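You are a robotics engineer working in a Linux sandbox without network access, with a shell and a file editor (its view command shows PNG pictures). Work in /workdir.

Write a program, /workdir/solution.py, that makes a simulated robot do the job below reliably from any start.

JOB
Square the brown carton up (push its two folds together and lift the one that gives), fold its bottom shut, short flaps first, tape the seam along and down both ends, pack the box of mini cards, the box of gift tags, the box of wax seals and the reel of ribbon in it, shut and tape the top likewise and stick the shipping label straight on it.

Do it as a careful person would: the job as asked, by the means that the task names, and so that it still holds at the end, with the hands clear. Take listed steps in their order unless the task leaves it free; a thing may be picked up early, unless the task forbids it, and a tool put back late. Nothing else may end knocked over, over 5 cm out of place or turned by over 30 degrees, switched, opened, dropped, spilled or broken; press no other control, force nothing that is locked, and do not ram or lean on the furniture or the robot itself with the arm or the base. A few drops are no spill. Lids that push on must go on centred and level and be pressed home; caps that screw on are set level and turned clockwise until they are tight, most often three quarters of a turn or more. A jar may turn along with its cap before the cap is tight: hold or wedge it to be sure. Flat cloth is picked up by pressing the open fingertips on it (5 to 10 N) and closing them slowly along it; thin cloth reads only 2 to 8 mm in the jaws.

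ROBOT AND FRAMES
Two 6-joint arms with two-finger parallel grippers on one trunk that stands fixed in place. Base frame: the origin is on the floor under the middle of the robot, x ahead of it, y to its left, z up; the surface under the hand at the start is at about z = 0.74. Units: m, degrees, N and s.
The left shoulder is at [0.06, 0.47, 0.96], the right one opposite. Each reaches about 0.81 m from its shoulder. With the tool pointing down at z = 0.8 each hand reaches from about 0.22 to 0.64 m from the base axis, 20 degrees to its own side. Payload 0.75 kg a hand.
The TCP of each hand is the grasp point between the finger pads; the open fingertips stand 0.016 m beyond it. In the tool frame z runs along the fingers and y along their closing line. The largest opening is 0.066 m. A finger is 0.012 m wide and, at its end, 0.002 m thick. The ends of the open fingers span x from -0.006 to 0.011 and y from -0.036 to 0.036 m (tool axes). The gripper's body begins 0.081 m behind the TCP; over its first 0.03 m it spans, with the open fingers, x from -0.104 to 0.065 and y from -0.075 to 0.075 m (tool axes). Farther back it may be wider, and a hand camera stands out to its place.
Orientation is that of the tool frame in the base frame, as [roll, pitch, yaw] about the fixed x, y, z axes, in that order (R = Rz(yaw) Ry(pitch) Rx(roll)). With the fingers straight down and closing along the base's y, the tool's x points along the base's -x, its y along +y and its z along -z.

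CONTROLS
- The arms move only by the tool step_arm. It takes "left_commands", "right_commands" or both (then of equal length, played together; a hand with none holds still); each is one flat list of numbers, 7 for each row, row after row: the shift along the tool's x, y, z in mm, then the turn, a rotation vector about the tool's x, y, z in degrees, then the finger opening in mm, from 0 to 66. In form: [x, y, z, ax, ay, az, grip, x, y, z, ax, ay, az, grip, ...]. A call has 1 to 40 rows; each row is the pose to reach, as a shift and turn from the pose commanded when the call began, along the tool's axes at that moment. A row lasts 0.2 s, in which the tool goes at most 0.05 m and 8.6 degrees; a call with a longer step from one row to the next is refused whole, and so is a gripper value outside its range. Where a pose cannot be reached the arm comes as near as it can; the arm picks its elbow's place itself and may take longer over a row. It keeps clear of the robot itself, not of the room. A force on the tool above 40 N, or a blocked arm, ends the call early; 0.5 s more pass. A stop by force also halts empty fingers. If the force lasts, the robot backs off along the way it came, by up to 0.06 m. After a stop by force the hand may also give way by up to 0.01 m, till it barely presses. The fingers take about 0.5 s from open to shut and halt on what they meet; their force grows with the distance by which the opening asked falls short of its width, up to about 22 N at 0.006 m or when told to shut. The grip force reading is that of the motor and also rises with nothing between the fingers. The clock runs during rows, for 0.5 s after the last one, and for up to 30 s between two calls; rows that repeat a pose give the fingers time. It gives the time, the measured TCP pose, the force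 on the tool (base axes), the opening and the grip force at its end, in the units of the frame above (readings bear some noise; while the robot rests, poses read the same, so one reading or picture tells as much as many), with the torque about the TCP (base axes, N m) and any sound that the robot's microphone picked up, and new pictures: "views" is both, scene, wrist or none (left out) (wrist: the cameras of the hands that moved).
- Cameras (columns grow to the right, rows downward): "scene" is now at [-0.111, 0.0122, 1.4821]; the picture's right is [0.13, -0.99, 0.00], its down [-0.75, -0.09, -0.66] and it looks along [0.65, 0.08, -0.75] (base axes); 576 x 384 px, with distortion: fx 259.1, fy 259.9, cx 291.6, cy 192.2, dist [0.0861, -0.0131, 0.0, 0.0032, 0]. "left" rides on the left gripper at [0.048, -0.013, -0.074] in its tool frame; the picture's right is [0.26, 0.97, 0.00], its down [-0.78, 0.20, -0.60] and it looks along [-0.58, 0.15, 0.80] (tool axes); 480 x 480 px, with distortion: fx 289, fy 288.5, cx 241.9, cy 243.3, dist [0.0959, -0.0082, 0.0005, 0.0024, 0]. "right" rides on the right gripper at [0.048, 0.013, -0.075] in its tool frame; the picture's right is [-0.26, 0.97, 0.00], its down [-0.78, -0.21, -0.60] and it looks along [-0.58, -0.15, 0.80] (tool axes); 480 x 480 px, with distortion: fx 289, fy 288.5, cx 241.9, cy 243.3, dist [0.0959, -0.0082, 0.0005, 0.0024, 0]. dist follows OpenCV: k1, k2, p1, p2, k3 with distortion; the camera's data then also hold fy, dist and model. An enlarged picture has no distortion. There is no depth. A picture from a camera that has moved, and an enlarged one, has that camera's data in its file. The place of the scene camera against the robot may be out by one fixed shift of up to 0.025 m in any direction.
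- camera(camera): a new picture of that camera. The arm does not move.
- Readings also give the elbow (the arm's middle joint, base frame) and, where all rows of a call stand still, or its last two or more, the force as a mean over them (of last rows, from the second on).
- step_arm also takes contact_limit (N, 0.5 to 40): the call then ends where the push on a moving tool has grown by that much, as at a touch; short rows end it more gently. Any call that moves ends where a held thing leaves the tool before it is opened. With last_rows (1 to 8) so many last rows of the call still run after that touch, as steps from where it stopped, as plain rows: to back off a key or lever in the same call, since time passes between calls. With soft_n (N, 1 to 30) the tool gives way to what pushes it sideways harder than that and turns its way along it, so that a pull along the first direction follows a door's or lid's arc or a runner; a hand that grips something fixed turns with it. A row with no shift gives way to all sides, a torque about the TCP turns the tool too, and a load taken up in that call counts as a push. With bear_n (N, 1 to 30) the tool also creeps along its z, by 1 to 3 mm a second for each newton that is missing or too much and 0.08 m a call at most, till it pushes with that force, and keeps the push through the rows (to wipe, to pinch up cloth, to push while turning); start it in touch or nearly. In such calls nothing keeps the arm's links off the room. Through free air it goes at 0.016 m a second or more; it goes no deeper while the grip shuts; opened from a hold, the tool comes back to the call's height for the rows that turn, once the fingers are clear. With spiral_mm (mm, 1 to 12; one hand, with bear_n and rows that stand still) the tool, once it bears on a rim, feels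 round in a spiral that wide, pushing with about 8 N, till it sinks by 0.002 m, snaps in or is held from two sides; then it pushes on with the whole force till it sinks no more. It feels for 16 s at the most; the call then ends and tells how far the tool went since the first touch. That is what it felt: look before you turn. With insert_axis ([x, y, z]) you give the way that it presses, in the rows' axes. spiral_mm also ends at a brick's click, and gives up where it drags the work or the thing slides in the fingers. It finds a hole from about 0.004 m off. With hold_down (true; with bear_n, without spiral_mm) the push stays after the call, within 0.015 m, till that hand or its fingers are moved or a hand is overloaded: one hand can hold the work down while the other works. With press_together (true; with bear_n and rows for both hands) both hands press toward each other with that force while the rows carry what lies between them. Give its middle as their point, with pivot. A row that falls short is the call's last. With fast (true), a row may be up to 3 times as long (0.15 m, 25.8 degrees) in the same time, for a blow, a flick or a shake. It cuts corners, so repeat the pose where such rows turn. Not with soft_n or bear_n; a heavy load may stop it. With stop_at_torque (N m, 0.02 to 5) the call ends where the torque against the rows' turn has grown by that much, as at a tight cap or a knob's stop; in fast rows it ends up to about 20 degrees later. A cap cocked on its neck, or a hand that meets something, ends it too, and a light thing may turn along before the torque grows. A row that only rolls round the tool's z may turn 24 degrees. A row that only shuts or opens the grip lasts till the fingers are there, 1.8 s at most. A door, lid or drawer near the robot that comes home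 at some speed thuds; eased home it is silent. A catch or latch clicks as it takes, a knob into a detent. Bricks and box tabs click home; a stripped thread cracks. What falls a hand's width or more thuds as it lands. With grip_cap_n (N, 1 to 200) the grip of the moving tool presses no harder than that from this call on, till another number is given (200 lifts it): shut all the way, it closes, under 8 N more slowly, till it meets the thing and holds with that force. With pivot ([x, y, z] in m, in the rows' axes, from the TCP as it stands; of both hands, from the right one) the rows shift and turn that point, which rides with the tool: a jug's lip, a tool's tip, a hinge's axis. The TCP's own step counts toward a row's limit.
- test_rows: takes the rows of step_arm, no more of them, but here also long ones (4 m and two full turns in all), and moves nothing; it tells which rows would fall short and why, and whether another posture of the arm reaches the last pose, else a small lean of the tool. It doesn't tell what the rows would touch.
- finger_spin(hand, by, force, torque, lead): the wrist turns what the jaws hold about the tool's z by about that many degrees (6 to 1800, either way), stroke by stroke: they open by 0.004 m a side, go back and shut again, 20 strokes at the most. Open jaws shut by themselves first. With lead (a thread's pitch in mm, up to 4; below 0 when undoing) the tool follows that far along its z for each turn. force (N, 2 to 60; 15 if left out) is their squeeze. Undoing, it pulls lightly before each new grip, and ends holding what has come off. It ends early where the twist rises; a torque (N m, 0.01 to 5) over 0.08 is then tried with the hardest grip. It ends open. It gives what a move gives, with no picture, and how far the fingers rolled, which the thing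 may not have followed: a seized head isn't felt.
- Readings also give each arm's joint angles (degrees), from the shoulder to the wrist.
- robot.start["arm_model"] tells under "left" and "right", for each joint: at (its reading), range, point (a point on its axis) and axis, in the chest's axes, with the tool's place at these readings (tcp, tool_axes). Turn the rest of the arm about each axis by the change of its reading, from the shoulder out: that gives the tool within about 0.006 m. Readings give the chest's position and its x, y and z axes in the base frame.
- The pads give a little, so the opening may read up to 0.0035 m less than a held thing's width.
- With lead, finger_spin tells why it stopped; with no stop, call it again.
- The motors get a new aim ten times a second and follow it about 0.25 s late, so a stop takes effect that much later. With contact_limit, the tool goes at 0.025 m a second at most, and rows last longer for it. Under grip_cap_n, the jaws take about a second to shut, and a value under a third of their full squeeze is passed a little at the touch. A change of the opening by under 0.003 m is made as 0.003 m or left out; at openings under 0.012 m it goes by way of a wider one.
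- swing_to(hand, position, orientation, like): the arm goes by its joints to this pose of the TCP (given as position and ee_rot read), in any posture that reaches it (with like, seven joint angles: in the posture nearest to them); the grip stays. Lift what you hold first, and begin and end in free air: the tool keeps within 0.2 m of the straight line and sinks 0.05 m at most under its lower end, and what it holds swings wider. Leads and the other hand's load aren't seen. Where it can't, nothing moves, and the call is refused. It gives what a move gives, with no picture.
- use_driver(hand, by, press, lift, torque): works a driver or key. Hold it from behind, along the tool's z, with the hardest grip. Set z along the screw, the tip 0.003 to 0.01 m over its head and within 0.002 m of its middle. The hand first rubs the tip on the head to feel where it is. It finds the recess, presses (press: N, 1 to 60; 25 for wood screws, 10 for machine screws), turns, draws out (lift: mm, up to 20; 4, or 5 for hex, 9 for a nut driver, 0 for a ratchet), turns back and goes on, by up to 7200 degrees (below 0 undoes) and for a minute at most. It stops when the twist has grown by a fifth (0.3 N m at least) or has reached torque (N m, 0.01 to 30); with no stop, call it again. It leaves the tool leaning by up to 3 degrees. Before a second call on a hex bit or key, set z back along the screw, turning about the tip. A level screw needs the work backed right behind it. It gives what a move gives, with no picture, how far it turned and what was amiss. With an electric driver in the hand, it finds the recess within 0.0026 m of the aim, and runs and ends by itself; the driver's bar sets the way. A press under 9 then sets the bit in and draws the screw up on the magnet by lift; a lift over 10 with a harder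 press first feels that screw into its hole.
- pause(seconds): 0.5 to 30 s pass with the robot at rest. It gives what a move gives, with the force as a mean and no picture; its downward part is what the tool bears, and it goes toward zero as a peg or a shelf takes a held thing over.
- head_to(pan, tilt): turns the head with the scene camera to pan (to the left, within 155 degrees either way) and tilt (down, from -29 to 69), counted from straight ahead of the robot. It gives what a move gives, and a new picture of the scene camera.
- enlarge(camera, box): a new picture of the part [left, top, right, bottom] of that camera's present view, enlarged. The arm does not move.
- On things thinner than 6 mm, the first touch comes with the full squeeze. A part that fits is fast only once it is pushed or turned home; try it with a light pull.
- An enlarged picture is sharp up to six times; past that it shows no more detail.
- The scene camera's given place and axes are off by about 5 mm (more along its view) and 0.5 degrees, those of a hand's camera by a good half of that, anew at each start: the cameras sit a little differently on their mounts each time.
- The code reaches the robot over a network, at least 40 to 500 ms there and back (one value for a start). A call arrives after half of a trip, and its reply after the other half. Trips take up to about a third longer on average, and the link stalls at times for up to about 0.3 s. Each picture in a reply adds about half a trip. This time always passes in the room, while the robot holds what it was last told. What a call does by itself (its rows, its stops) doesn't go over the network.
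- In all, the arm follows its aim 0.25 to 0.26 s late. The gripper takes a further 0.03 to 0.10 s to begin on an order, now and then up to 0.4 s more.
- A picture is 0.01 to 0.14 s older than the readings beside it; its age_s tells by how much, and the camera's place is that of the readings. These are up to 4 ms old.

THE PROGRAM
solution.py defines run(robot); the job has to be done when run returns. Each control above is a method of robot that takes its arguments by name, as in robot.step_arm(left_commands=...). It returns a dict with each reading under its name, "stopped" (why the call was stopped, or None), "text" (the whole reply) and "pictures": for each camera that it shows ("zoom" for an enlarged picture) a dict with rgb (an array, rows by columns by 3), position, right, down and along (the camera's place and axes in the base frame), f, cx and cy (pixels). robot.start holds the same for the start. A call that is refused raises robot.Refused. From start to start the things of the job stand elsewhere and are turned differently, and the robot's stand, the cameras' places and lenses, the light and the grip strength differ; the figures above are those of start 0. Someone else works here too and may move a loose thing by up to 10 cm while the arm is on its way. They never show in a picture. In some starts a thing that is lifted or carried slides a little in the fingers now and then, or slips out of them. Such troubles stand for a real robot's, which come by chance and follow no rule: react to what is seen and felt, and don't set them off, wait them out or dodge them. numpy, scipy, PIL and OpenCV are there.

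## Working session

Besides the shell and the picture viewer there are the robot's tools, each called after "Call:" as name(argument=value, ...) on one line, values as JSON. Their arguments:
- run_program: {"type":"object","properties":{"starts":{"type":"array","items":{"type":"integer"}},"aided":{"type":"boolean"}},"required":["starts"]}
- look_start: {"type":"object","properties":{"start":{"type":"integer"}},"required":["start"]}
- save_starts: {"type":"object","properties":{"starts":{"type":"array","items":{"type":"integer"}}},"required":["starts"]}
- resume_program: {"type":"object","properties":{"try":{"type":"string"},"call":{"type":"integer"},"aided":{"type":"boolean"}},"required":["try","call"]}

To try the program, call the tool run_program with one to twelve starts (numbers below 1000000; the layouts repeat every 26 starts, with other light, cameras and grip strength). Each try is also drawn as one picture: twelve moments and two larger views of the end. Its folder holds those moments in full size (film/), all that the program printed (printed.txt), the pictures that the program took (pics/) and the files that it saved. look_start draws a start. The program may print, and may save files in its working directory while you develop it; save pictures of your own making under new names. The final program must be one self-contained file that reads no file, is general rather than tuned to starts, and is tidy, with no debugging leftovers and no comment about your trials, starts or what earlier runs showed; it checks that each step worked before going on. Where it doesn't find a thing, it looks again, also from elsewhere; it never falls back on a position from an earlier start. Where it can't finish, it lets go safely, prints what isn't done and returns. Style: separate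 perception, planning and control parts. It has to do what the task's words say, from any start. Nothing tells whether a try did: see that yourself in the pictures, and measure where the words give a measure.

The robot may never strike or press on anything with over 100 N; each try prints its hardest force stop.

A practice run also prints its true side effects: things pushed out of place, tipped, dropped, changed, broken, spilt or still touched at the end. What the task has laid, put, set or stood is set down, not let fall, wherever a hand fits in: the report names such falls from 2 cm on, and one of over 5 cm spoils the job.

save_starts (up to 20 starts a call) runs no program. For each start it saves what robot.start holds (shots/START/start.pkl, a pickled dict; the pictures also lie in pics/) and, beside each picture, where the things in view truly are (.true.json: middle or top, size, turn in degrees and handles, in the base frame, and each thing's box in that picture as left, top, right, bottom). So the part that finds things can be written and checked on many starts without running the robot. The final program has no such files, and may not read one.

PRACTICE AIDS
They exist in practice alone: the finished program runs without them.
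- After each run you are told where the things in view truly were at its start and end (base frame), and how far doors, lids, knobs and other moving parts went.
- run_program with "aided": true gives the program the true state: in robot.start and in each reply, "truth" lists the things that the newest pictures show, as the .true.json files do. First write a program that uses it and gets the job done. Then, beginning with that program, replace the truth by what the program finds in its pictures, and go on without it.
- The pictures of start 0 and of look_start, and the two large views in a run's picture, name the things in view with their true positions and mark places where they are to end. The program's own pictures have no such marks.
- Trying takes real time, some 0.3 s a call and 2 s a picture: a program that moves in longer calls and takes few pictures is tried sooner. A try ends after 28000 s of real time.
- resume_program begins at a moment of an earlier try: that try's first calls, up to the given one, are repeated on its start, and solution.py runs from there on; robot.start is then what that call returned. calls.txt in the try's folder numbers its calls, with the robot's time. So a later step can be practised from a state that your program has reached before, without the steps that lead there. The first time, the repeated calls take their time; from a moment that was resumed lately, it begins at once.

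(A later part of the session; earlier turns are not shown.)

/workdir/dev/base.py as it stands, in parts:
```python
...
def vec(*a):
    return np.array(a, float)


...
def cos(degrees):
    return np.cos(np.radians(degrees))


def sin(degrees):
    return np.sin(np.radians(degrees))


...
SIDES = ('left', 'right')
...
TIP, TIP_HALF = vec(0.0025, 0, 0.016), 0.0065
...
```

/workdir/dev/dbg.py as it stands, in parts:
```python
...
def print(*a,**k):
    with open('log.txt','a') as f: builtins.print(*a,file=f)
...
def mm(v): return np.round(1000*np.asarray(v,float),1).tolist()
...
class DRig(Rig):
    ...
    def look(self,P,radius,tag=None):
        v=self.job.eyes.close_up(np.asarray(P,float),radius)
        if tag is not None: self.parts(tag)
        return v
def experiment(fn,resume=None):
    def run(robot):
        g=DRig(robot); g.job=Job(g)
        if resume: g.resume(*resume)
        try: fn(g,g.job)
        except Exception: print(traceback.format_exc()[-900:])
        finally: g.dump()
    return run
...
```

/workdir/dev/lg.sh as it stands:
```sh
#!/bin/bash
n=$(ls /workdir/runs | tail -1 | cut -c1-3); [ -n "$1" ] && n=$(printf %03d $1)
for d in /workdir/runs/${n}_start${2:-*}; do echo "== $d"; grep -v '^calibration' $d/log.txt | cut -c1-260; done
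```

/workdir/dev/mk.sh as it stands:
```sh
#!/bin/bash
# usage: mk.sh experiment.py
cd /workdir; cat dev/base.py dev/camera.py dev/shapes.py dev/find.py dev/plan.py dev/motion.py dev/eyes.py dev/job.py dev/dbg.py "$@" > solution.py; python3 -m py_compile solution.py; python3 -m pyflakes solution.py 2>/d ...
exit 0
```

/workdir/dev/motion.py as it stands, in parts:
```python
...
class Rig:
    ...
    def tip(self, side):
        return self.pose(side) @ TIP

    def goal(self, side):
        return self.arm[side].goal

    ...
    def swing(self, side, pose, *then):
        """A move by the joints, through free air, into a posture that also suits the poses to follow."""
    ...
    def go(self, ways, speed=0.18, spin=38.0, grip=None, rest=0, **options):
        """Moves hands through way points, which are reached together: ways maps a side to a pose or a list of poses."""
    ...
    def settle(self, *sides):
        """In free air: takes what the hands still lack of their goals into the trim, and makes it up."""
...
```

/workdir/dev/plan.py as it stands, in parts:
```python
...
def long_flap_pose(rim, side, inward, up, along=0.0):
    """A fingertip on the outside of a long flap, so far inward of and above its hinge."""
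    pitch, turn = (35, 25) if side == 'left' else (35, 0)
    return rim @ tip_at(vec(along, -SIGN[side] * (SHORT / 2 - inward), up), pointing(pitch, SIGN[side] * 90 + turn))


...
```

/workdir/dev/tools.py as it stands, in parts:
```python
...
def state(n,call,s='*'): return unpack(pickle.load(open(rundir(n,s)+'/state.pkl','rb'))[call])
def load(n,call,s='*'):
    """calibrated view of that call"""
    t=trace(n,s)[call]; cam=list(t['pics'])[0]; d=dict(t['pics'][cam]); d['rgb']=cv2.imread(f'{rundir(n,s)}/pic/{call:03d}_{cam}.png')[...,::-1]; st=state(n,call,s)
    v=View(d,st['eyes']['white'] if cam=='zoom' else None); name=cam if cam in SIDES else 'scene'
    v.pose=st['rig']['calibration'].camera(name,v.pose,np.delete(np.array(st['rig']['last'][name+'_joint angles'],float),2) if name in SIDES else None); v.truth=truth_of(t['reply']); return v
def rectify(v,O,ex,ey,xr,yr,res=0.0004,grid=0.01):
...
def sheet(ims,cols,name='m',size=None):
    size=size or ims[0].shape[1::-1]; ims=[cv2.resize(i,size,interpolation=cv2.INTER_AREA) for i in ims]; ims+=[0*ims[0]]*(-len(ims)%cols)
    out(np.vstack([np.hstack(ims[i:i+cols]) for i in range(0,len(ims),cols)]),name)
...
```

Call:
resume_program(try="078_start16", call=354, aided=true)

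```text
start 16: the program ran to its end; ended at 770 s after 110 calls; force stops 0; side effects: none; picture: runs/079_start16/film.png
truly, at the start (base frame, m): brown carton middle [0.44, 0.0, 0.741], turned -90.0 degrees; box of mini cards middle [0.299, 0.243, 0.757], turned -88.0 degrees; brown carton inside top [0.395, 0.0, 0.813], turned -90.0 degrees; box of gift tags middle [0.345, 0.384, 0.754], turned -103.0 degrees; box of wax seals middle [0.606, 0.231, 0.755], turned -131.0 degrees; reel of ribbon middle [0.492, 0.278, 0.754], turned -41.0 degrees; shipping label middle [0.648, -0.27, 0.815], turned -90.0 degrees; brown carton back bottom flap middle [0.355, -0.14, 0.75], turned to 0.0 degrees (shut 90.0, open 0.0); brown carton front bottom flap middle [0.355, 0.0, 0.741], turned to 0.0 degrees (shut 90.0, open 0.0); brown carton back wall middle [0.44, -0.14, 0.75], turned to 178.0 degrees (shut 90.0, open 0.0); brown carton left bottom flap middle [0.358, 0.03, 0.747], turned to 0.0 degrees (shut 90.0, open 0.0); brown carton left wall middle [0.44, 0.03, 0.747], turned to 2.0 degrees (shut 90.0, open 0.0); brown carton back top flap middle [0.525, -0.14, 0.75], turned to 0.0 degrees (shut 90.0, open 0.0); brown carton front top flap middle [0.525, 0.0, 0.741], turned to 0.0 degrees (shut 90.0, open 0.0); brown carton left top flap middle [0.522, 0.03, 0.747], turned to 0.0 degrees (shut 90.0, open 0.0); blue tape gun middle [0.474, -0.416, 0.769], turned 10.0 degrees
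truly, at the end (base frame, m): brown carton middle [0.414, 0.06, 0.791], turned -55.0 degrees; box of mini cards middle [0.34, 0.035, 0.763], turned 36.0 degrees; box of gift tags middle [0.383, -0.021, 0.76], turned -147.0 degrees; box of wax seals middle [0.387, 0.03, 0.792], turned -146.0 degrees; reel of ribbon middle [0.33, -0.01, 0.791], turned -152.0 degrees; shipping label middle [0.648, -0.27, 0.815], turned -90.0 degrees; blue tape gun middle [0.468, -0.433, 0.769], turned 13.0 degrees; brown carton left top flap middle [0.32, 0.071, 0.837], turned to 91.7 degrees (shut 90.0, open 0.0); brown carton left wall middle [0.298, 0.1, 0.791], turned to 88.3 degrees (shut 90.0, open 0.0)
truly, parts that move: brown carton back bottom flap turns from 90 (shut) to 0 (open) degrees: 0 at the start, 0 to 90.4 on the way, 90 at the end; brown carton front bottom flap turns from 90 (shut) to 0 (open) degrees: 0 at the start, 0 to 90.2 on the way, 90 at the end; brown carton back wall turns from 90 (shut) to 0 (open) degrees: 178 at the start, 91.7 to 178 on the way, 91.7 at the end; brown carton left bottom flap turns from 90 (shut) to 0 (open) degrees: 0 at the start, 0 to 90.4 on the way, 89.7 at the end; brown carton left wall turns from 90 (shut) to 0 (open) degrees: 2 at the start, 2 to 88.3 on the way, 88.3 at the end; brown carton back top flap turns from 90 (shut) to 0 (open) degrees: 0 at the start, -93.3 to 90.4 on the way, 90 at the end; brown carton front top flap turns from 90 (shut) to 0 (open) degrees: 0 at the start, -93.2 to 89.8 on the way, 89.8 at the end; brown carton left top flap turns from 90 (shut) to 0 (open) degrees: 0 at the start, -54.2 to 159.1 on the way, 91.7 at the end
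```

```bash
cd /workdir && dev/lg.sh; dev/mm.py 5 0.5 - 355-600
```

```text
== /workdir/runs/079_start16
#360 short l tip=[0.3218, 0.0477, 0.8442] err=[1.0, -0.6, 4.4] rerr=[-0.6, -0.4, -0.1] w=0.0 gf=23.5 q=[60, 21, 129, 9, -29, -5]
#360 short r tip=[0.3764, -0.0288, 0.8474] err=[0.6, 2.0, 7.6] rerr=[0.6, -0.4, -0.4] w=0.0 gf=26.3 q=[35, 46, 78, 60, 75, -118]
#364 standing [0.3475, 0.0104] [-54.7, 87.6, -50.2, 45.4, -48.5, 44.9] 0.78 TRUE n o   t r u t h
#370 pliers l tip=[0.284, 0.0789, 0.8086] err=[-0.6, 0.3, 4.6] rerr=[-0.2, -0.2, 0.1] w=0.0462 gf=0.7 q=[60, 29, 95, 4, 55, -88]
  #372 step_arm stopped=stopped in row 2 (left hand): the held thing left the tool; the commanded pose is now the  []
#378 standing [0.3454, 0.0088] [-55.6, 87.9, -48.9, 44.9, -48.0, 92.6] 0.69 TRUE n o   t r u t h
#383 pliers r tip=[0.4101, -0.0592, 0.8124] err=[2.7, 1.1, 8.4] rerr=[1.0, -0.8, -0.3] w=0.0462 gf=0.2 q=[50, 43, 70, -4, 66, 17]
  #384 step_arm stopped=stopped in row 2 (right hand): the held thing left the tool; the commanded pose is now the []
#391 standing [0.3457, 0.0088] [-55.8, 87.2, -49.8, 85.8, -47.6, 93.6] 0.81 TRUE n o   t r u t h
#392 short carton [0.397, 0.045, 0.791] -56.0 90 Bt=-46.6 lt=91.9
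 in rim: cards [-25.0, -11.6, 23.0] yaw 90 tilt 5; tags [47.4, -10.0, 20.0] yaw 89 tilt 0; seals [6.3, 23.9, 52.0] yaw 88 tilt 6; ribbon [5.2, -45.5, 51.0] yaw 82 tilt 7;
#405 hold l tip=[0.3688, -0.0346, 0.8473] err=[-0.5, -5.1, 24.3] rerr=[-1.9, 0.7, 0.7] w=0.0659 gf=0.0 q=[42, 48, 74, 69, 63, -113]
#405 hold r tip=[0.3228, -0.0063, 0.8466] err=[3.5, 2.9, 5.6] rerr=[1.0, -0.5, -0.0] w=0.0 gf=24.4 q=[72, 27, 114, -109, 34, 134]
#406 hold carton [0.414, 0.058, 0.791] -55.0 90 Bb=90.0 Bt=90.3 bw=91.7 fb=90.0 ft=86.8 lb=89.7 lt=91.8 lw=88.3 rb=89.7 rt=90.0
#408 bridge l tip=[0.3692, -0.0351, 0.8473] err=[-0.2, -5.6, 24.3] rerr=[-2.0, 0.7, 0.9] w=0.0659 gf=0.0 q=[42, 48, 74, 69, 63, -113]
#409 standing [0.362, 0.0224] [-54.1, 89.3, 89.6, 92.0, 90.3, 92.0] 0.75 TRUE 0.3565 0.0155 -55.2 88.3 bb=90.0 bt=90.3 fb=90.0 ft=86.8 lb=89.7 lt=91.8 rt=90.0
gun 0.9278712 P([ 0.4797 -0.4198  0.769 ] z[0. 0. 1.] x[0.971 0.24  0.   ])
again (np.float32(0.9275298), P([ 0.4795 -0.4194  0.769 ] z[0. 0. 1.] x[0.973 0.229 0.   ]))
grip 0.7111699310614547 [37.6893 -0.0828 -0.0151]
grip 0.60327183961016 [37.9547 -0.0852 -0.014 ]
  !! #425 right beyond reach by 0.015
  #429 step_arm stopped=None ['heard: rip']
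#430 in kin roller [-90.1, -9.0, -49.1] w 0.0232 F [-22.0, 20.0, -1.0] carton [356.5, 15.5] -55.2 bt=90.3 ft=86.9 TRUE roller [-112.2, -6.3, -44.5] beta 14.2 side -1.0 turn -0.3 heard: rip
  #431 step_arm stopped=None ['heard: rip, rip']
  #432 step_arm stopped=None ['heard: rip']
  #433 step_arm stopped=None ['heard: rip']
#434 top kin roller [-53.6, -1.8, 10.7] w 0.0217 F [-15.0, 18.0, 8.0] carton [356.5, 15.5] -55.2 bt=90.4 ft=87.5 TRUE roller [-44.1, -1.4, 12.4] beta 2.5 side 0.0 turn -3.4 heard: rip, ripheard: ripheard: rip
  #437 step_arm stopped=None ['heard: rip, rip, rip, rip']
#438 end kin roller [99.0, -2.8, 8.7] w 0.0217 F [-6.0, 16.0, 5.0] carton [356.9, 17.0] -54.7 bt=90.3 ft=89.6 TRUE roller [109.4, 6.2, 8.7] beta 2.3 side 2.0 turn -1.5 heard: rip, rip, rip, rip
  #442 step_arm stopped=None ['heard: rip']
#443 in kin roller [100.5, -1.7, -6.7] w 0.0231 F [13.0, 13.0, -11.0] carton [356.9, 17.0] -54.7 bt=90.2 ft=89.7 TRUE roller [118.5, 3.9, -35.8] beta 62.7 side -2.0 turn -3.7 heard: rip
#445 down kin roller [100.2, -1.2, -20.6] w 0.0232 F [5.0, 2.0, 0.0] carton [356.9, 17.0] -54.7 bt=90.1 ft=89.7 TRUE roller [118.2, 3.7, -50.8] beta 62.1 side -2.0 turn -3.7 
  #446 step_arm stopped=None ['heard: snap']
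#447 tilt kin roller [104.3, -0.8, -39.1] w 0.0226 F [3.0, 2.0, -13.0] carton [356.9, 17.0] -54.7 bt=90.1 ft=89.8 TRUE roller [127.0, -0.7, -46.9] beta 23.1 side -1.0 turn -1.5 heard: snap
grip 0.6027244920110059 [39.8395 -0.0921 -0.0141]
#455 over tcp in gun [-92.6, -12.3, -7.4] psi 41.9 y [-0.04, 1.0, 0.01] roller [0.6415, -0.4474, 0.7683] w 0.0217
#460 standing [0.3636, 0.0235] [-53.7, 89.0, 89.8, 92.0, 90.1, 92.0] 0.76 TRUE 0.3566 0.0173 -55.0 88.3 lt=91.7
wall 423 s, sim 770.4 calls 464
/workdir/runs/079_start16 20 (1440, 768)
```

View /workdir/out/m.png

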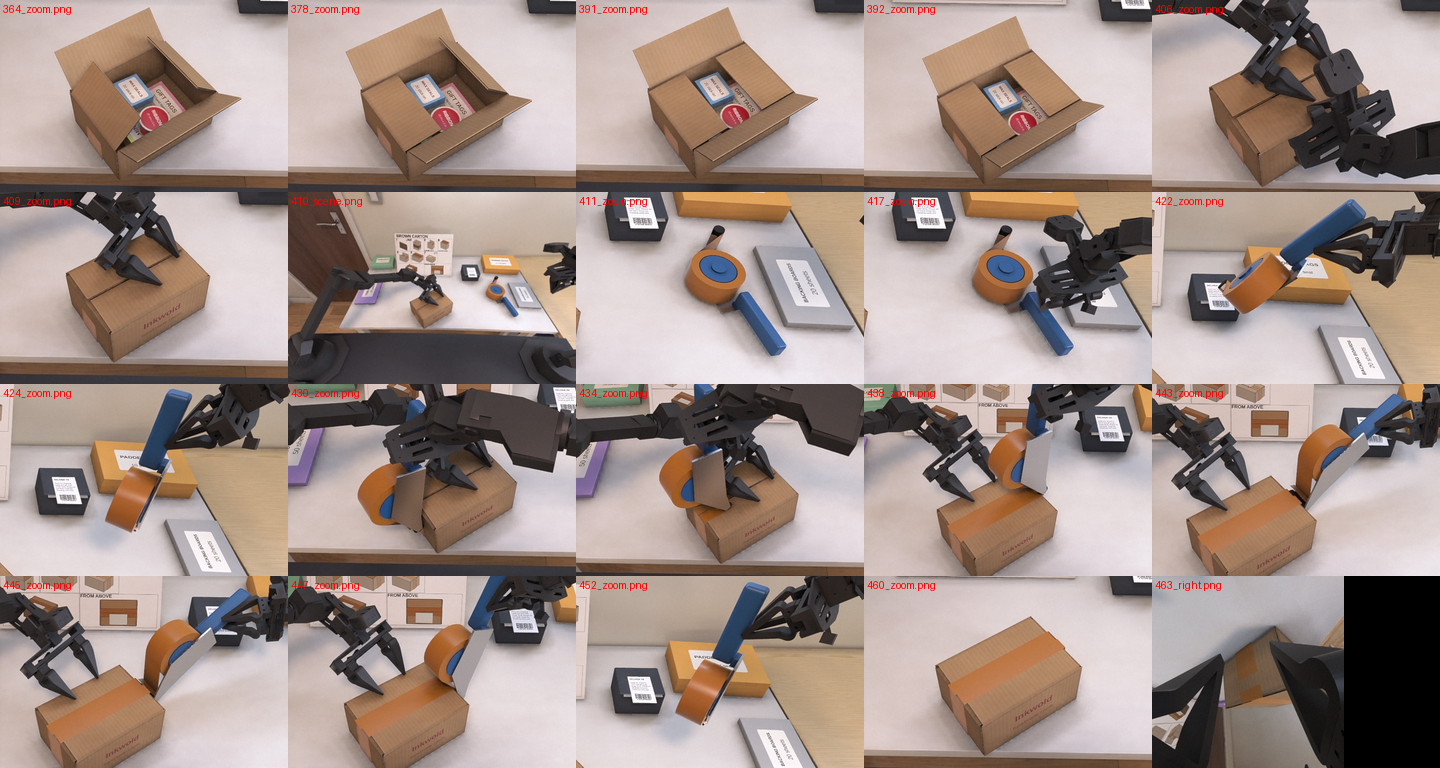

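```bash
cd /workdir && cat dev/walls.py dev/far.py; python3 - <<'E'
exec(open('/workdir/dev/tools.py').read())
st=state(79,461); r=st['job']['rim']
a=load(79,460); b=load(79,463)
ims=[rectify(a,r@vec(-0.103,0,0.003),-r.R[:,1],Z,(-0.08,0.08),(-0.11,0.01),0.0004),rectify(b,r@vec(0.103,0,0.003),r.R[:,1],Z,(-0.08,0.08),(-0.11,0.01),0.0004),rectify(a,r@vec(0,0,0.003),r.R[:,0],r.R[:,1],(-0.12,0.12),(-0.09,0.09),0.0006)]
sheet(ims,3)
E
```

```text
import sys
exec(open('/workdir/dev/tools.py').read())
# walls.py run:call[:start] ... near wall and top, rectified
ims=[]
for it in sys.argv[1:]:
    a=it.split(':'); run,n=int(a[0]),int(a[1]); S=a[2] if len(a)>2 else '*'
    v=load(run,n,S); J=state(run,n+1 if n+1 in trace(run,S) else n,S)['job']; R=J['rim']; ey=R.R@heading(180-J['corner'])
    top=rectify(v,R@vec(0,0,CARD),-ey,R.R[:,0],(-0.08,0.08),(-0.103,0.115),0.0005); wall=rectify(v,R@vec(-0.103,0,CARD),-ey,Z,(-0.08,0.08),(-0.08,0),0.0005)
    ims.append(cv2.putText(np.vstack([top,wall]),it,(3,14),0,0.5,(255,0,0)))
sheet(ims,len(ims))
import sys
exec(open('/workdir/dev/tools.py').read())
ims=[]
for it in sys.argv[1:]:
    a=it.split(':'); run=int(a[0]); S=a[1] if len(a)>1 else '*'; T=trace(run,S); n=max(k for k,t in T.items() if 'right' in t.get('pics',{}))
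    v=load(run,n,S); J=state(run,n,S)['job']; R=J['rim']; ey=R.R@heading(180-J['corner'])
    ims.append(rectify(v,R@vec(0.103,0,CARD),ey,Z,(-0.08,0.08),(-0.1,0.02),0.0004))
sheet(ims,len(ims))
```

View /workdir/out/m.png

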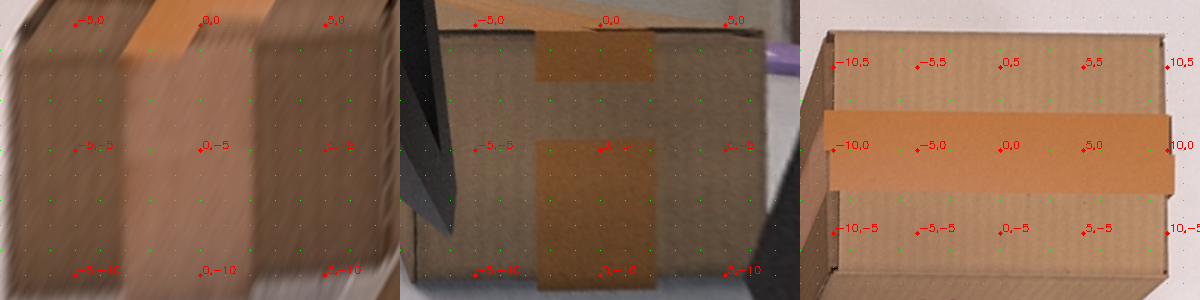

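```bash
cd /workdir && dev/lg.sh 76 | grep -E "kin roller|heard|grip" | cut -c1-230; dev/lg.sh 74 | grep -E "kin roller|grip" | cut -c1-230; python3 - <<'E'
exec(open('/workdir/dev/tools.py').read())
ims=[load(79,n).rgb for n in (443,445)]+[load(76,n).rgb for n in (193,195)]
sheet(ims,2)
E
```

```text
grip 0.6852857076079851 [51.5996 -0.0821 -0.0165]
grip 0.5937992972988907 [51.2078 -0.0844 -0.0157]
  #178 step_arm stopped=None ['heard: rip']
#179 in kin roller [-94.7, -0.4, -49.9] w 0.0232 F [-16.0, 16.0, -1.0] carton [349.9, -48.1] -46.2 bb=90.3 fb=90.3 ft=2.4 TRUE roller [-111.4, 3.7, -48.1] beta 14.5 side -1.0 turn -1.8 heard: rip
  #180 step_arm stopped=None ['heard: rip, rip']
  #181 step_arm stopped=None ['heard: rip']
  #183 step_arm stopped=None ['heard: rip']
#184 top kin roller [-55.4, 4.3, 12.3] w 0.0217 F [-9.0, 12.0, 10.0] carton [350.9, -48.1] -46.2 bb=90.4 fb=90.4 ft=1.5 TRUE roller [-48.2, -1.6, 11.2] beta 3.6 side -1.0 turn 3.6 heard: rip, ripheard: ripheard: rip
  #187 step_arm stopped=None ['heard: rip, rip, rip, rip']
#188 end kin roller [92.5, 5.4, 14.1] w 0.0217 F [-2.0, 10.0, 6.0] carton [350.9, -48.1] -46.2 bb=90.4 fb=90.3 ft=1.5 TRUE roller [100.0, 0.8, 10.2] beta 3.4 side 0.0 turn 4.0 heard: rip, rip, rip, rip
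  #192 step_arm stopped=None ['heard: rip']
#193 in kin roller [104.1, 0.3, -13.2] w 0.0228 F [19.0, 12.0, -9.0] carton [352.9, -46.1] -46.2 bb=90.4 fb=90.3 TRUE roller [117.9, 0.6, -39.3] beta 63.1 side -1.0 turn -0.2 heard: rip
  #194 step_arm stopped=None ['heard: rip']
#195 down kin roller [103.0, -0.2, -28.1] w 0.0229 F [6.0, 1.0, 2.0] carton [352.9, -46.1] -46.2 bb=90.4 fb=90.3 TRUE roller [119.0, -0.3, -57.6] beta 61.9 side 0.0 turn 0.4 heard: rip
#197 tilt kin roller [104.4, 4.5, -40.6] w 0.0227 F [10.0, 16.0, -1.0] carton [352.9, -46.1] -46.2 bb=90.4 fb=90.3 TRUE roller [128.3, -2.4, -51.5] beta 22.5 side -1.0 turn 2.6 
  #204 step_arm stopped=None ['heard: snap']
(0.15, 0.05, 3) [148.4, 7.1, 54.3] heard: snap
grip 0.5915390769063368 [52.8444 -0.0886 -0.015 ]
grip 0.5405941437120153 [16.9564 -0.0827  0.    ]
grip 0.7265072972675943 [40.6304 -0.0833 -0.0044]
grip 0.5710943408942316 [41.8916 -0.0863 -0.0024]
#179 pre kin roller [-139.5, 0.6, -53.8] w 0.0217 F [-3.0, 3.0, -10.0] carton [349.9, -47.1] -46.2 bb=90.3 bt=0.7 fb=90.4 ft=2.4 TRUE roller [-129.9, 7.5, -51.1] beta 3.9 side 0.0 turn -0.6 
#181 in kin roller [-91.6, -0.6, -51.1] w 0.0228 F [-16.0, 19.0, 1.0] carton [355.6, -51.8] -47.0 bb=90.3 bt=0.7 fb=90.3 TRUE roller [-111.4, 5.2, -49.8] beta 13.1 side -0.0 turn 1.8 heard: rip
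#183 up kin roller [-91.2, 2.3, -4.7] w 0.0228 F [3.0, -16.0, -14.0] carton [355.6, -51.8] -47.0 bb=90.3 bt=0.7 fb=90.3 TRUE roller [-110.2, 6.1, -3.8] beta 13.1 side -0.0 turn -0.2 heard: rip, rip
#186 over kin roller [-87.8, 6.8, 20.2] w 0.0217 F [10.0, -18.0, -16.0] carton [355.6, -51.8] -47.0 bb=90.4 bt=0.7 fb=90.4 TRUE roller [-86.1, 9.8, 19.9] beta 2.6 side -0.0 turn 4.8 heard: rip
#188 top kin roller [-56.8, 8.9, 11.5] w 0.0217 F [-9.0, 14.0, 12.0] carton [356.6, -50.8] -47.0 bb=90.4 bt=1.7 fb=90.4 TRUE roller [-54.5, 9.5, 11.2] beta 3.6 side 1.0 turn 5.2 heard: rip
#192 end kin roller [95.3, 10.7, 13.3] w 0.0217 F [-2.0, 14.0, 11.0] carton [356.6, -50.8] -47.0 bb=90.4 bt=1.6 fb=90.4 TRUE roller [100.7, 12.2, 10.9] beta 2.6 side 1.0 turn 5.3 heard: rip, rip, rip, rip, rip
#196 low kin roller [127.8, -0.4, -9.2] w 0.0217 F [4.0, 1.0, 2.0] carton [356.6, -50.8] -47.0 bb=90.4 bt=1.6 fb=90.3 TRUE roller [124.1, 0.2, -18.5] beta 69.4 side 1.0 turn 3.2 
#198 in kin roller [110.0, 1.5, -15.5] w 0.0226 F [21.0, 13.0, -8.0] carton [356.6, -49.8] -47.0 bb=90.4 bt=2.0 fb=90.3 TRUE roller [117.9, 9.0, -42.1] beta 62.5 side 0.0 turn -1.3 heard: rip
#200 down kin roller [108.7, 1.8, -28.7] w 0.0226 F [8.0, 0.0, 2.0] carton [355.2, -48.6] -47.8 bb=90.4 bt=3.2 fb=90.3 TRUE roller [118.1, 10.8, -55.1] beta 62.6 side 0.0 turn -0.5 heard: rip
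#202 tilt kin roller [107.4, 2.8, -40.6] w 0.0226 F [10.0, 14.0, -0.0] carton [355.2, -48.6] -47.8 bb=90.4 bt=3.2 fb=90.3 TRUE roller [131.3, 11.2, -51.6] beta 21.6 side 1.0 turn 1.0 
#204 pull kin roller [125.5, 12.1, -58.2] w 0.0227 F [14.0, 7.0, 14.0] carton [355.2, -48.6] -47.8 bb=90.4 bt=3.2 fb=90.3 TRUE roller [147.5, 13.7, -69.6] beta 20.5 side 2.0 turn 2.4 
grip 0.5650689567653169 [41.3916 -0.0895 -0.0021]
```

View /workdir/out/m.png

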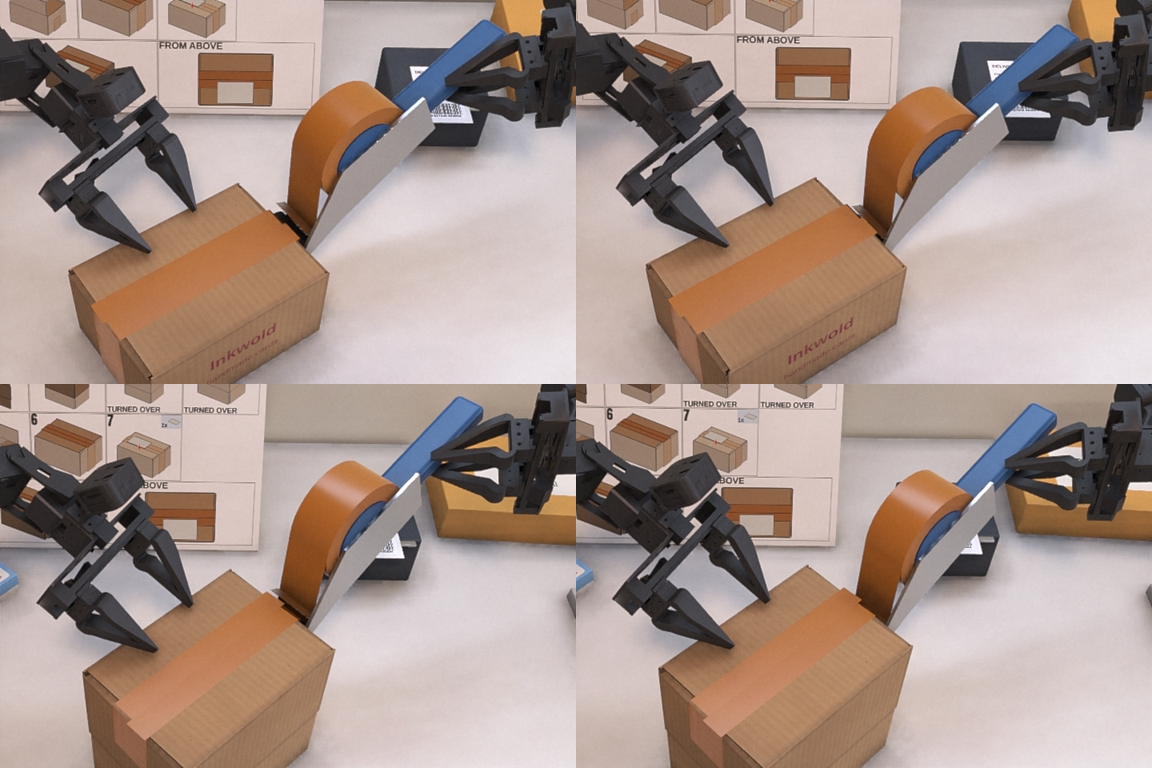

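```bash
cd /workdir
cat > exp/a23.py <<'E'
def main(g,J):
    rig,rim=g,J.rim; start=-47
    steps = {'left': ((-0.02,0.048),(0.014, 0.052), (0.034, 0.046), (0.044, 0.036), (0.048, 0.02), (0.048, 0.0)),
             'right': ((-0.02,0.048),(0.012, 0.052), (0.03, 0.046), (0.039, 0.034), (0.04, 0.016), (0.038, -0.002))}
    out = -0.06 * sin(-start) - 0.02
    for s in SIDES:
        rig.swing(s, long_flap_pose(rim, s, out - 0.03, 0.14), *(long_flap_pose(rim, s, *step) for step in steps[s]))
    rig.go({s: long_flap_pose(rim, s, out, 0.052 * cos(start)) for s in SIDES}, grip=0)
    rig.settle(*SIDES); g.look(rim.p,0.17,'start')
    for k in range(6):
        rig.go({s: long_flap_pose(rim, s, *steps[s][k]) for s in SIDES}, speed=0.05)
        print([mm(rim.R.T@(g.tip(s)-g.goal(s)@TIP)) for s in SIDES]); g.look(rim.p,0.17,str(k))
    rig.go({'left': [long_flap_pose(rim, 'left', 0.045, 0.03), long_flap_pose(rim, 'left', 0.03, 0.065)]}, speed=0.1); g.look(rim.p,0.17,'lift')
run=experiment(main,('079_start16',392))
E
dev/mk.sh exp/a23.py
```

```text
(no output)
```

Call:
resume_program(try="079_start16", call=392, aided=true)

```text
start 16: the program ran to its end; ended at 657 s after 20 calls; force stops 0; side effects: order back top is still touched; picture: runs/080_start16/film.png
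truly, at the start (base frame, m): brown carton middle [0.44, 0.0, 0.741], turned -90.0 degrees; box of mini cards middle [0.299, 0.243, 0.757], turned -88.0 degrees; brown carton inside top [0.395, 0.0, 0.813], turned -90.0 degrees; box of gift tags middle [0.345, 0.384, 0.754], turned -103.0 degrees; box of wax seals middle [0.606, 0.231, 0.755], turned -131.0 degrees; reel of ribbon middle [0.492, 0.278, 0.754], turned -41.0 degrees; shipping label middle [0.648, -0.27, 0.815], turned -90.0 degrees; brown carton back bottom flap middle [0.355, -0.14, 0.75], turned to 0.0 degrees (shut 90.0, open 0.0); brown carton front bottom flap middle [0.355, 0.0, 0.741], turned to 0.0 degrees (shut 90.0, open 0.0); brown carton back wall middle [0.44, -0.14, 0.75], turned to 178.0 degrees (shut 90.0, open 0.0); brown carton left bottom flap middle [0.358, 0.03, 0.747], turned to 0.0 degrees (shut 90.0, open 0.0); brown carton left wall middle [0.44, 0.03, 0.747], turned to 2.0 degrees (shut 90.0, open 0.0); brown carton back top flap middle [0.525, -0.14, 0.75], turned to 0.0 degrees (shut 90.0, open 0.0); brown carton front top flap middle [0.525, 0.0, 0.741], turned to 0.0 degrees (shut 90.0, open 0.0); brown carton left top flap middle [0.522, 0.03, 0.747], turned to 0.0 degrees (shut 90.0, open 0.0); blue tape gun middle [0.474, -0.416, 0.769], turned 10.0 degrees
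truly, at the end (base frame, m): brown carton middle [0.416, 0.06, 0.792], turned -53.0 degrees; box of wax seals middle [0.389, 0.03, 0.792], turned -146.0 degrees; shipping label middle [0.648, -0.27, 0.815], turned -90.0 degrees; brown carton back top flap middle [0.331, -0.009, 0.853], turned to 71.4 degrees (shut 90.0, open 0.0); brown carton front top flap middle [0.397, 0.045, 0.868], turned to 42.1 degrees (shut 90.0, open 0.0); brown carton back wall middle [0.304, -0.029, 0.791], turned to 91.7 degrees (shut 90.0, open 0.0); brown carton left top flap middle [0.321, 0.069, 0.837], turned to 91.8 degrees (shut 90.0, open 0.0); brown carton right top flap middle [0.399, -0.038, 0.839], turned to 89.0 degrees (shut 90.0, open 0.0); brown carton left wall middle [0.299, 0.097, 0.791], turned to 88.3 degrees (shut 90.0, open 0.0); brown carton right wall middle [0.42, -0.066, 0.791], turned to 88.3 degrees (shut 90.0, open 0.0); carton leaflet middle [0.779, 0.08, 0.873], turned -90.0 degrees
truly, parts that move: brown carton back bottom flap turns from 90 (shut) to 0 (open) degrees: 0 at the start, 0 to 0 on the way, 0 at the end; brown carton front bottom flap turns from 90 (shut) to 0 (open) degrees: 0 at the start, 0 to 90 on the way, 90 at the end; brown carton back wall turns from 90 (shut) to 0 (open) degrees: 178 at the start, 91.7 to 178 on the way, 91.7 at the end; brown carton left bottom flap turns from 90 (shut) to 0 (open) degrees: 0 at the start, 0 to 89.8 on the way, 89.7 at the end; brown carton left wall turns from 90 (shut) to 0 (open) degrees: 2 at the start, 2 to 88.3 on the way, 88.3 at the end; brown carton back top flap turns from 90 (shut) to 0 (open) degrees: 0 at the start, -47 to 71.4 on the way, 71.4 at the end; brown carton front top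 flap turns from 90 (shut) to 0 (open) degrees: 0 at the start, -46.6 to 89 on the way, 42.1 at the end; brown carton left top flap turns from 90 (shut) to 0 (open) degrees: 0 at the start, -25 to 159.1 on the way, 91.8 at the end
```

```bash
cd /workdir && dev/lg.sh; dev/mm.py 4 0.6 - 355-600
```

```text
== /workdir/runs/080_start16
#398 start carton [0.397, 0.045, 0.791] -56.0 90 Bt=-46.6 bw=92.8 fb=90.0 ft=-46.3 lb=89.7 lt=91.9 lw=87.2 rb=89.7 rt=85.0 rw=87.2
[[-0.3, 4.2, -2.4], [-1.4, 1.5, -0.7]]
#400 0 carton [0.397, 0.045, 0.791] -56.0 90 Bt=-12.9 bw=92.8 fb=90.0 ft=-18.2 lb=89.7 lt=91.9 lw=87.2 rb=89.7 rt=84.9 rw=87.2
[[0.5, 5.2, -1.7], [-2.3, 0.3, -1.3]]
#402 1 carton [0.41, 0.054, 0.791] -56.0 90 Bt=2.1 bw=92.7 fb=90.0 ft=29.2 lb=89.7 lt=91.9 lw=87.2 rt=85.0 rw=87.3
[[1.1, 7.2, 0.2], [-3.2, -0.6, -0.7]]
#404 2 carton [0.416, 0.06, 0.791] -54.0 90 Bt=12.3 bw=92.2 fb=90.0 ft=50.5 lb=89.7 lt=91.8 lw=87.8 rt=85.4 rw=87.8
[[1.5, 8.7, 5.8], [-3.9, 0.3, 0.4]]
#406 3 carton [0.416, 0.06, 0.791] -53.0 90 Bt=27.4 bw=91.7 fb=90.0 ft=58.2 lb=89.7 lt=91.8 lw=88.3 rt=86.6 rw=88.3
[[2.1, 3.9, 5.4], [-3.9, 3.9, 7.0]]
#408 4 carton [0.416, 0.06, 0.791] -53.0 90 Bt=44.1 bw=91.7 ft=73.0 lb=89.7 lt=91.8 lw=88.3 rb=89.7 rt=88.1 rw=88.3
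[[1.8, 1.0, 6.2], [-2.8, 7.7, 13.7]]
#410 5 carton [0.416, 0.06, 0.791] -53.0 90 Bt=69.8 bw=91.7 ft=89.0 lb=89.7 lt=91.8 lw=88.3 rb=89.7 rt=89.6 rw=88.3
#412 lift carton [0.416, 0.06, 0.792] -53.0 90 Bt=71.3 bw=91.7 ft=42.1 lb=89.7 lt=91.8 lw=88.3 rb=89.7 rt=89.0 rw=88.3
wall 47 s, sim 656.6 calls 412
/workdir/runs/080_start16 8 (1380, 460)
```

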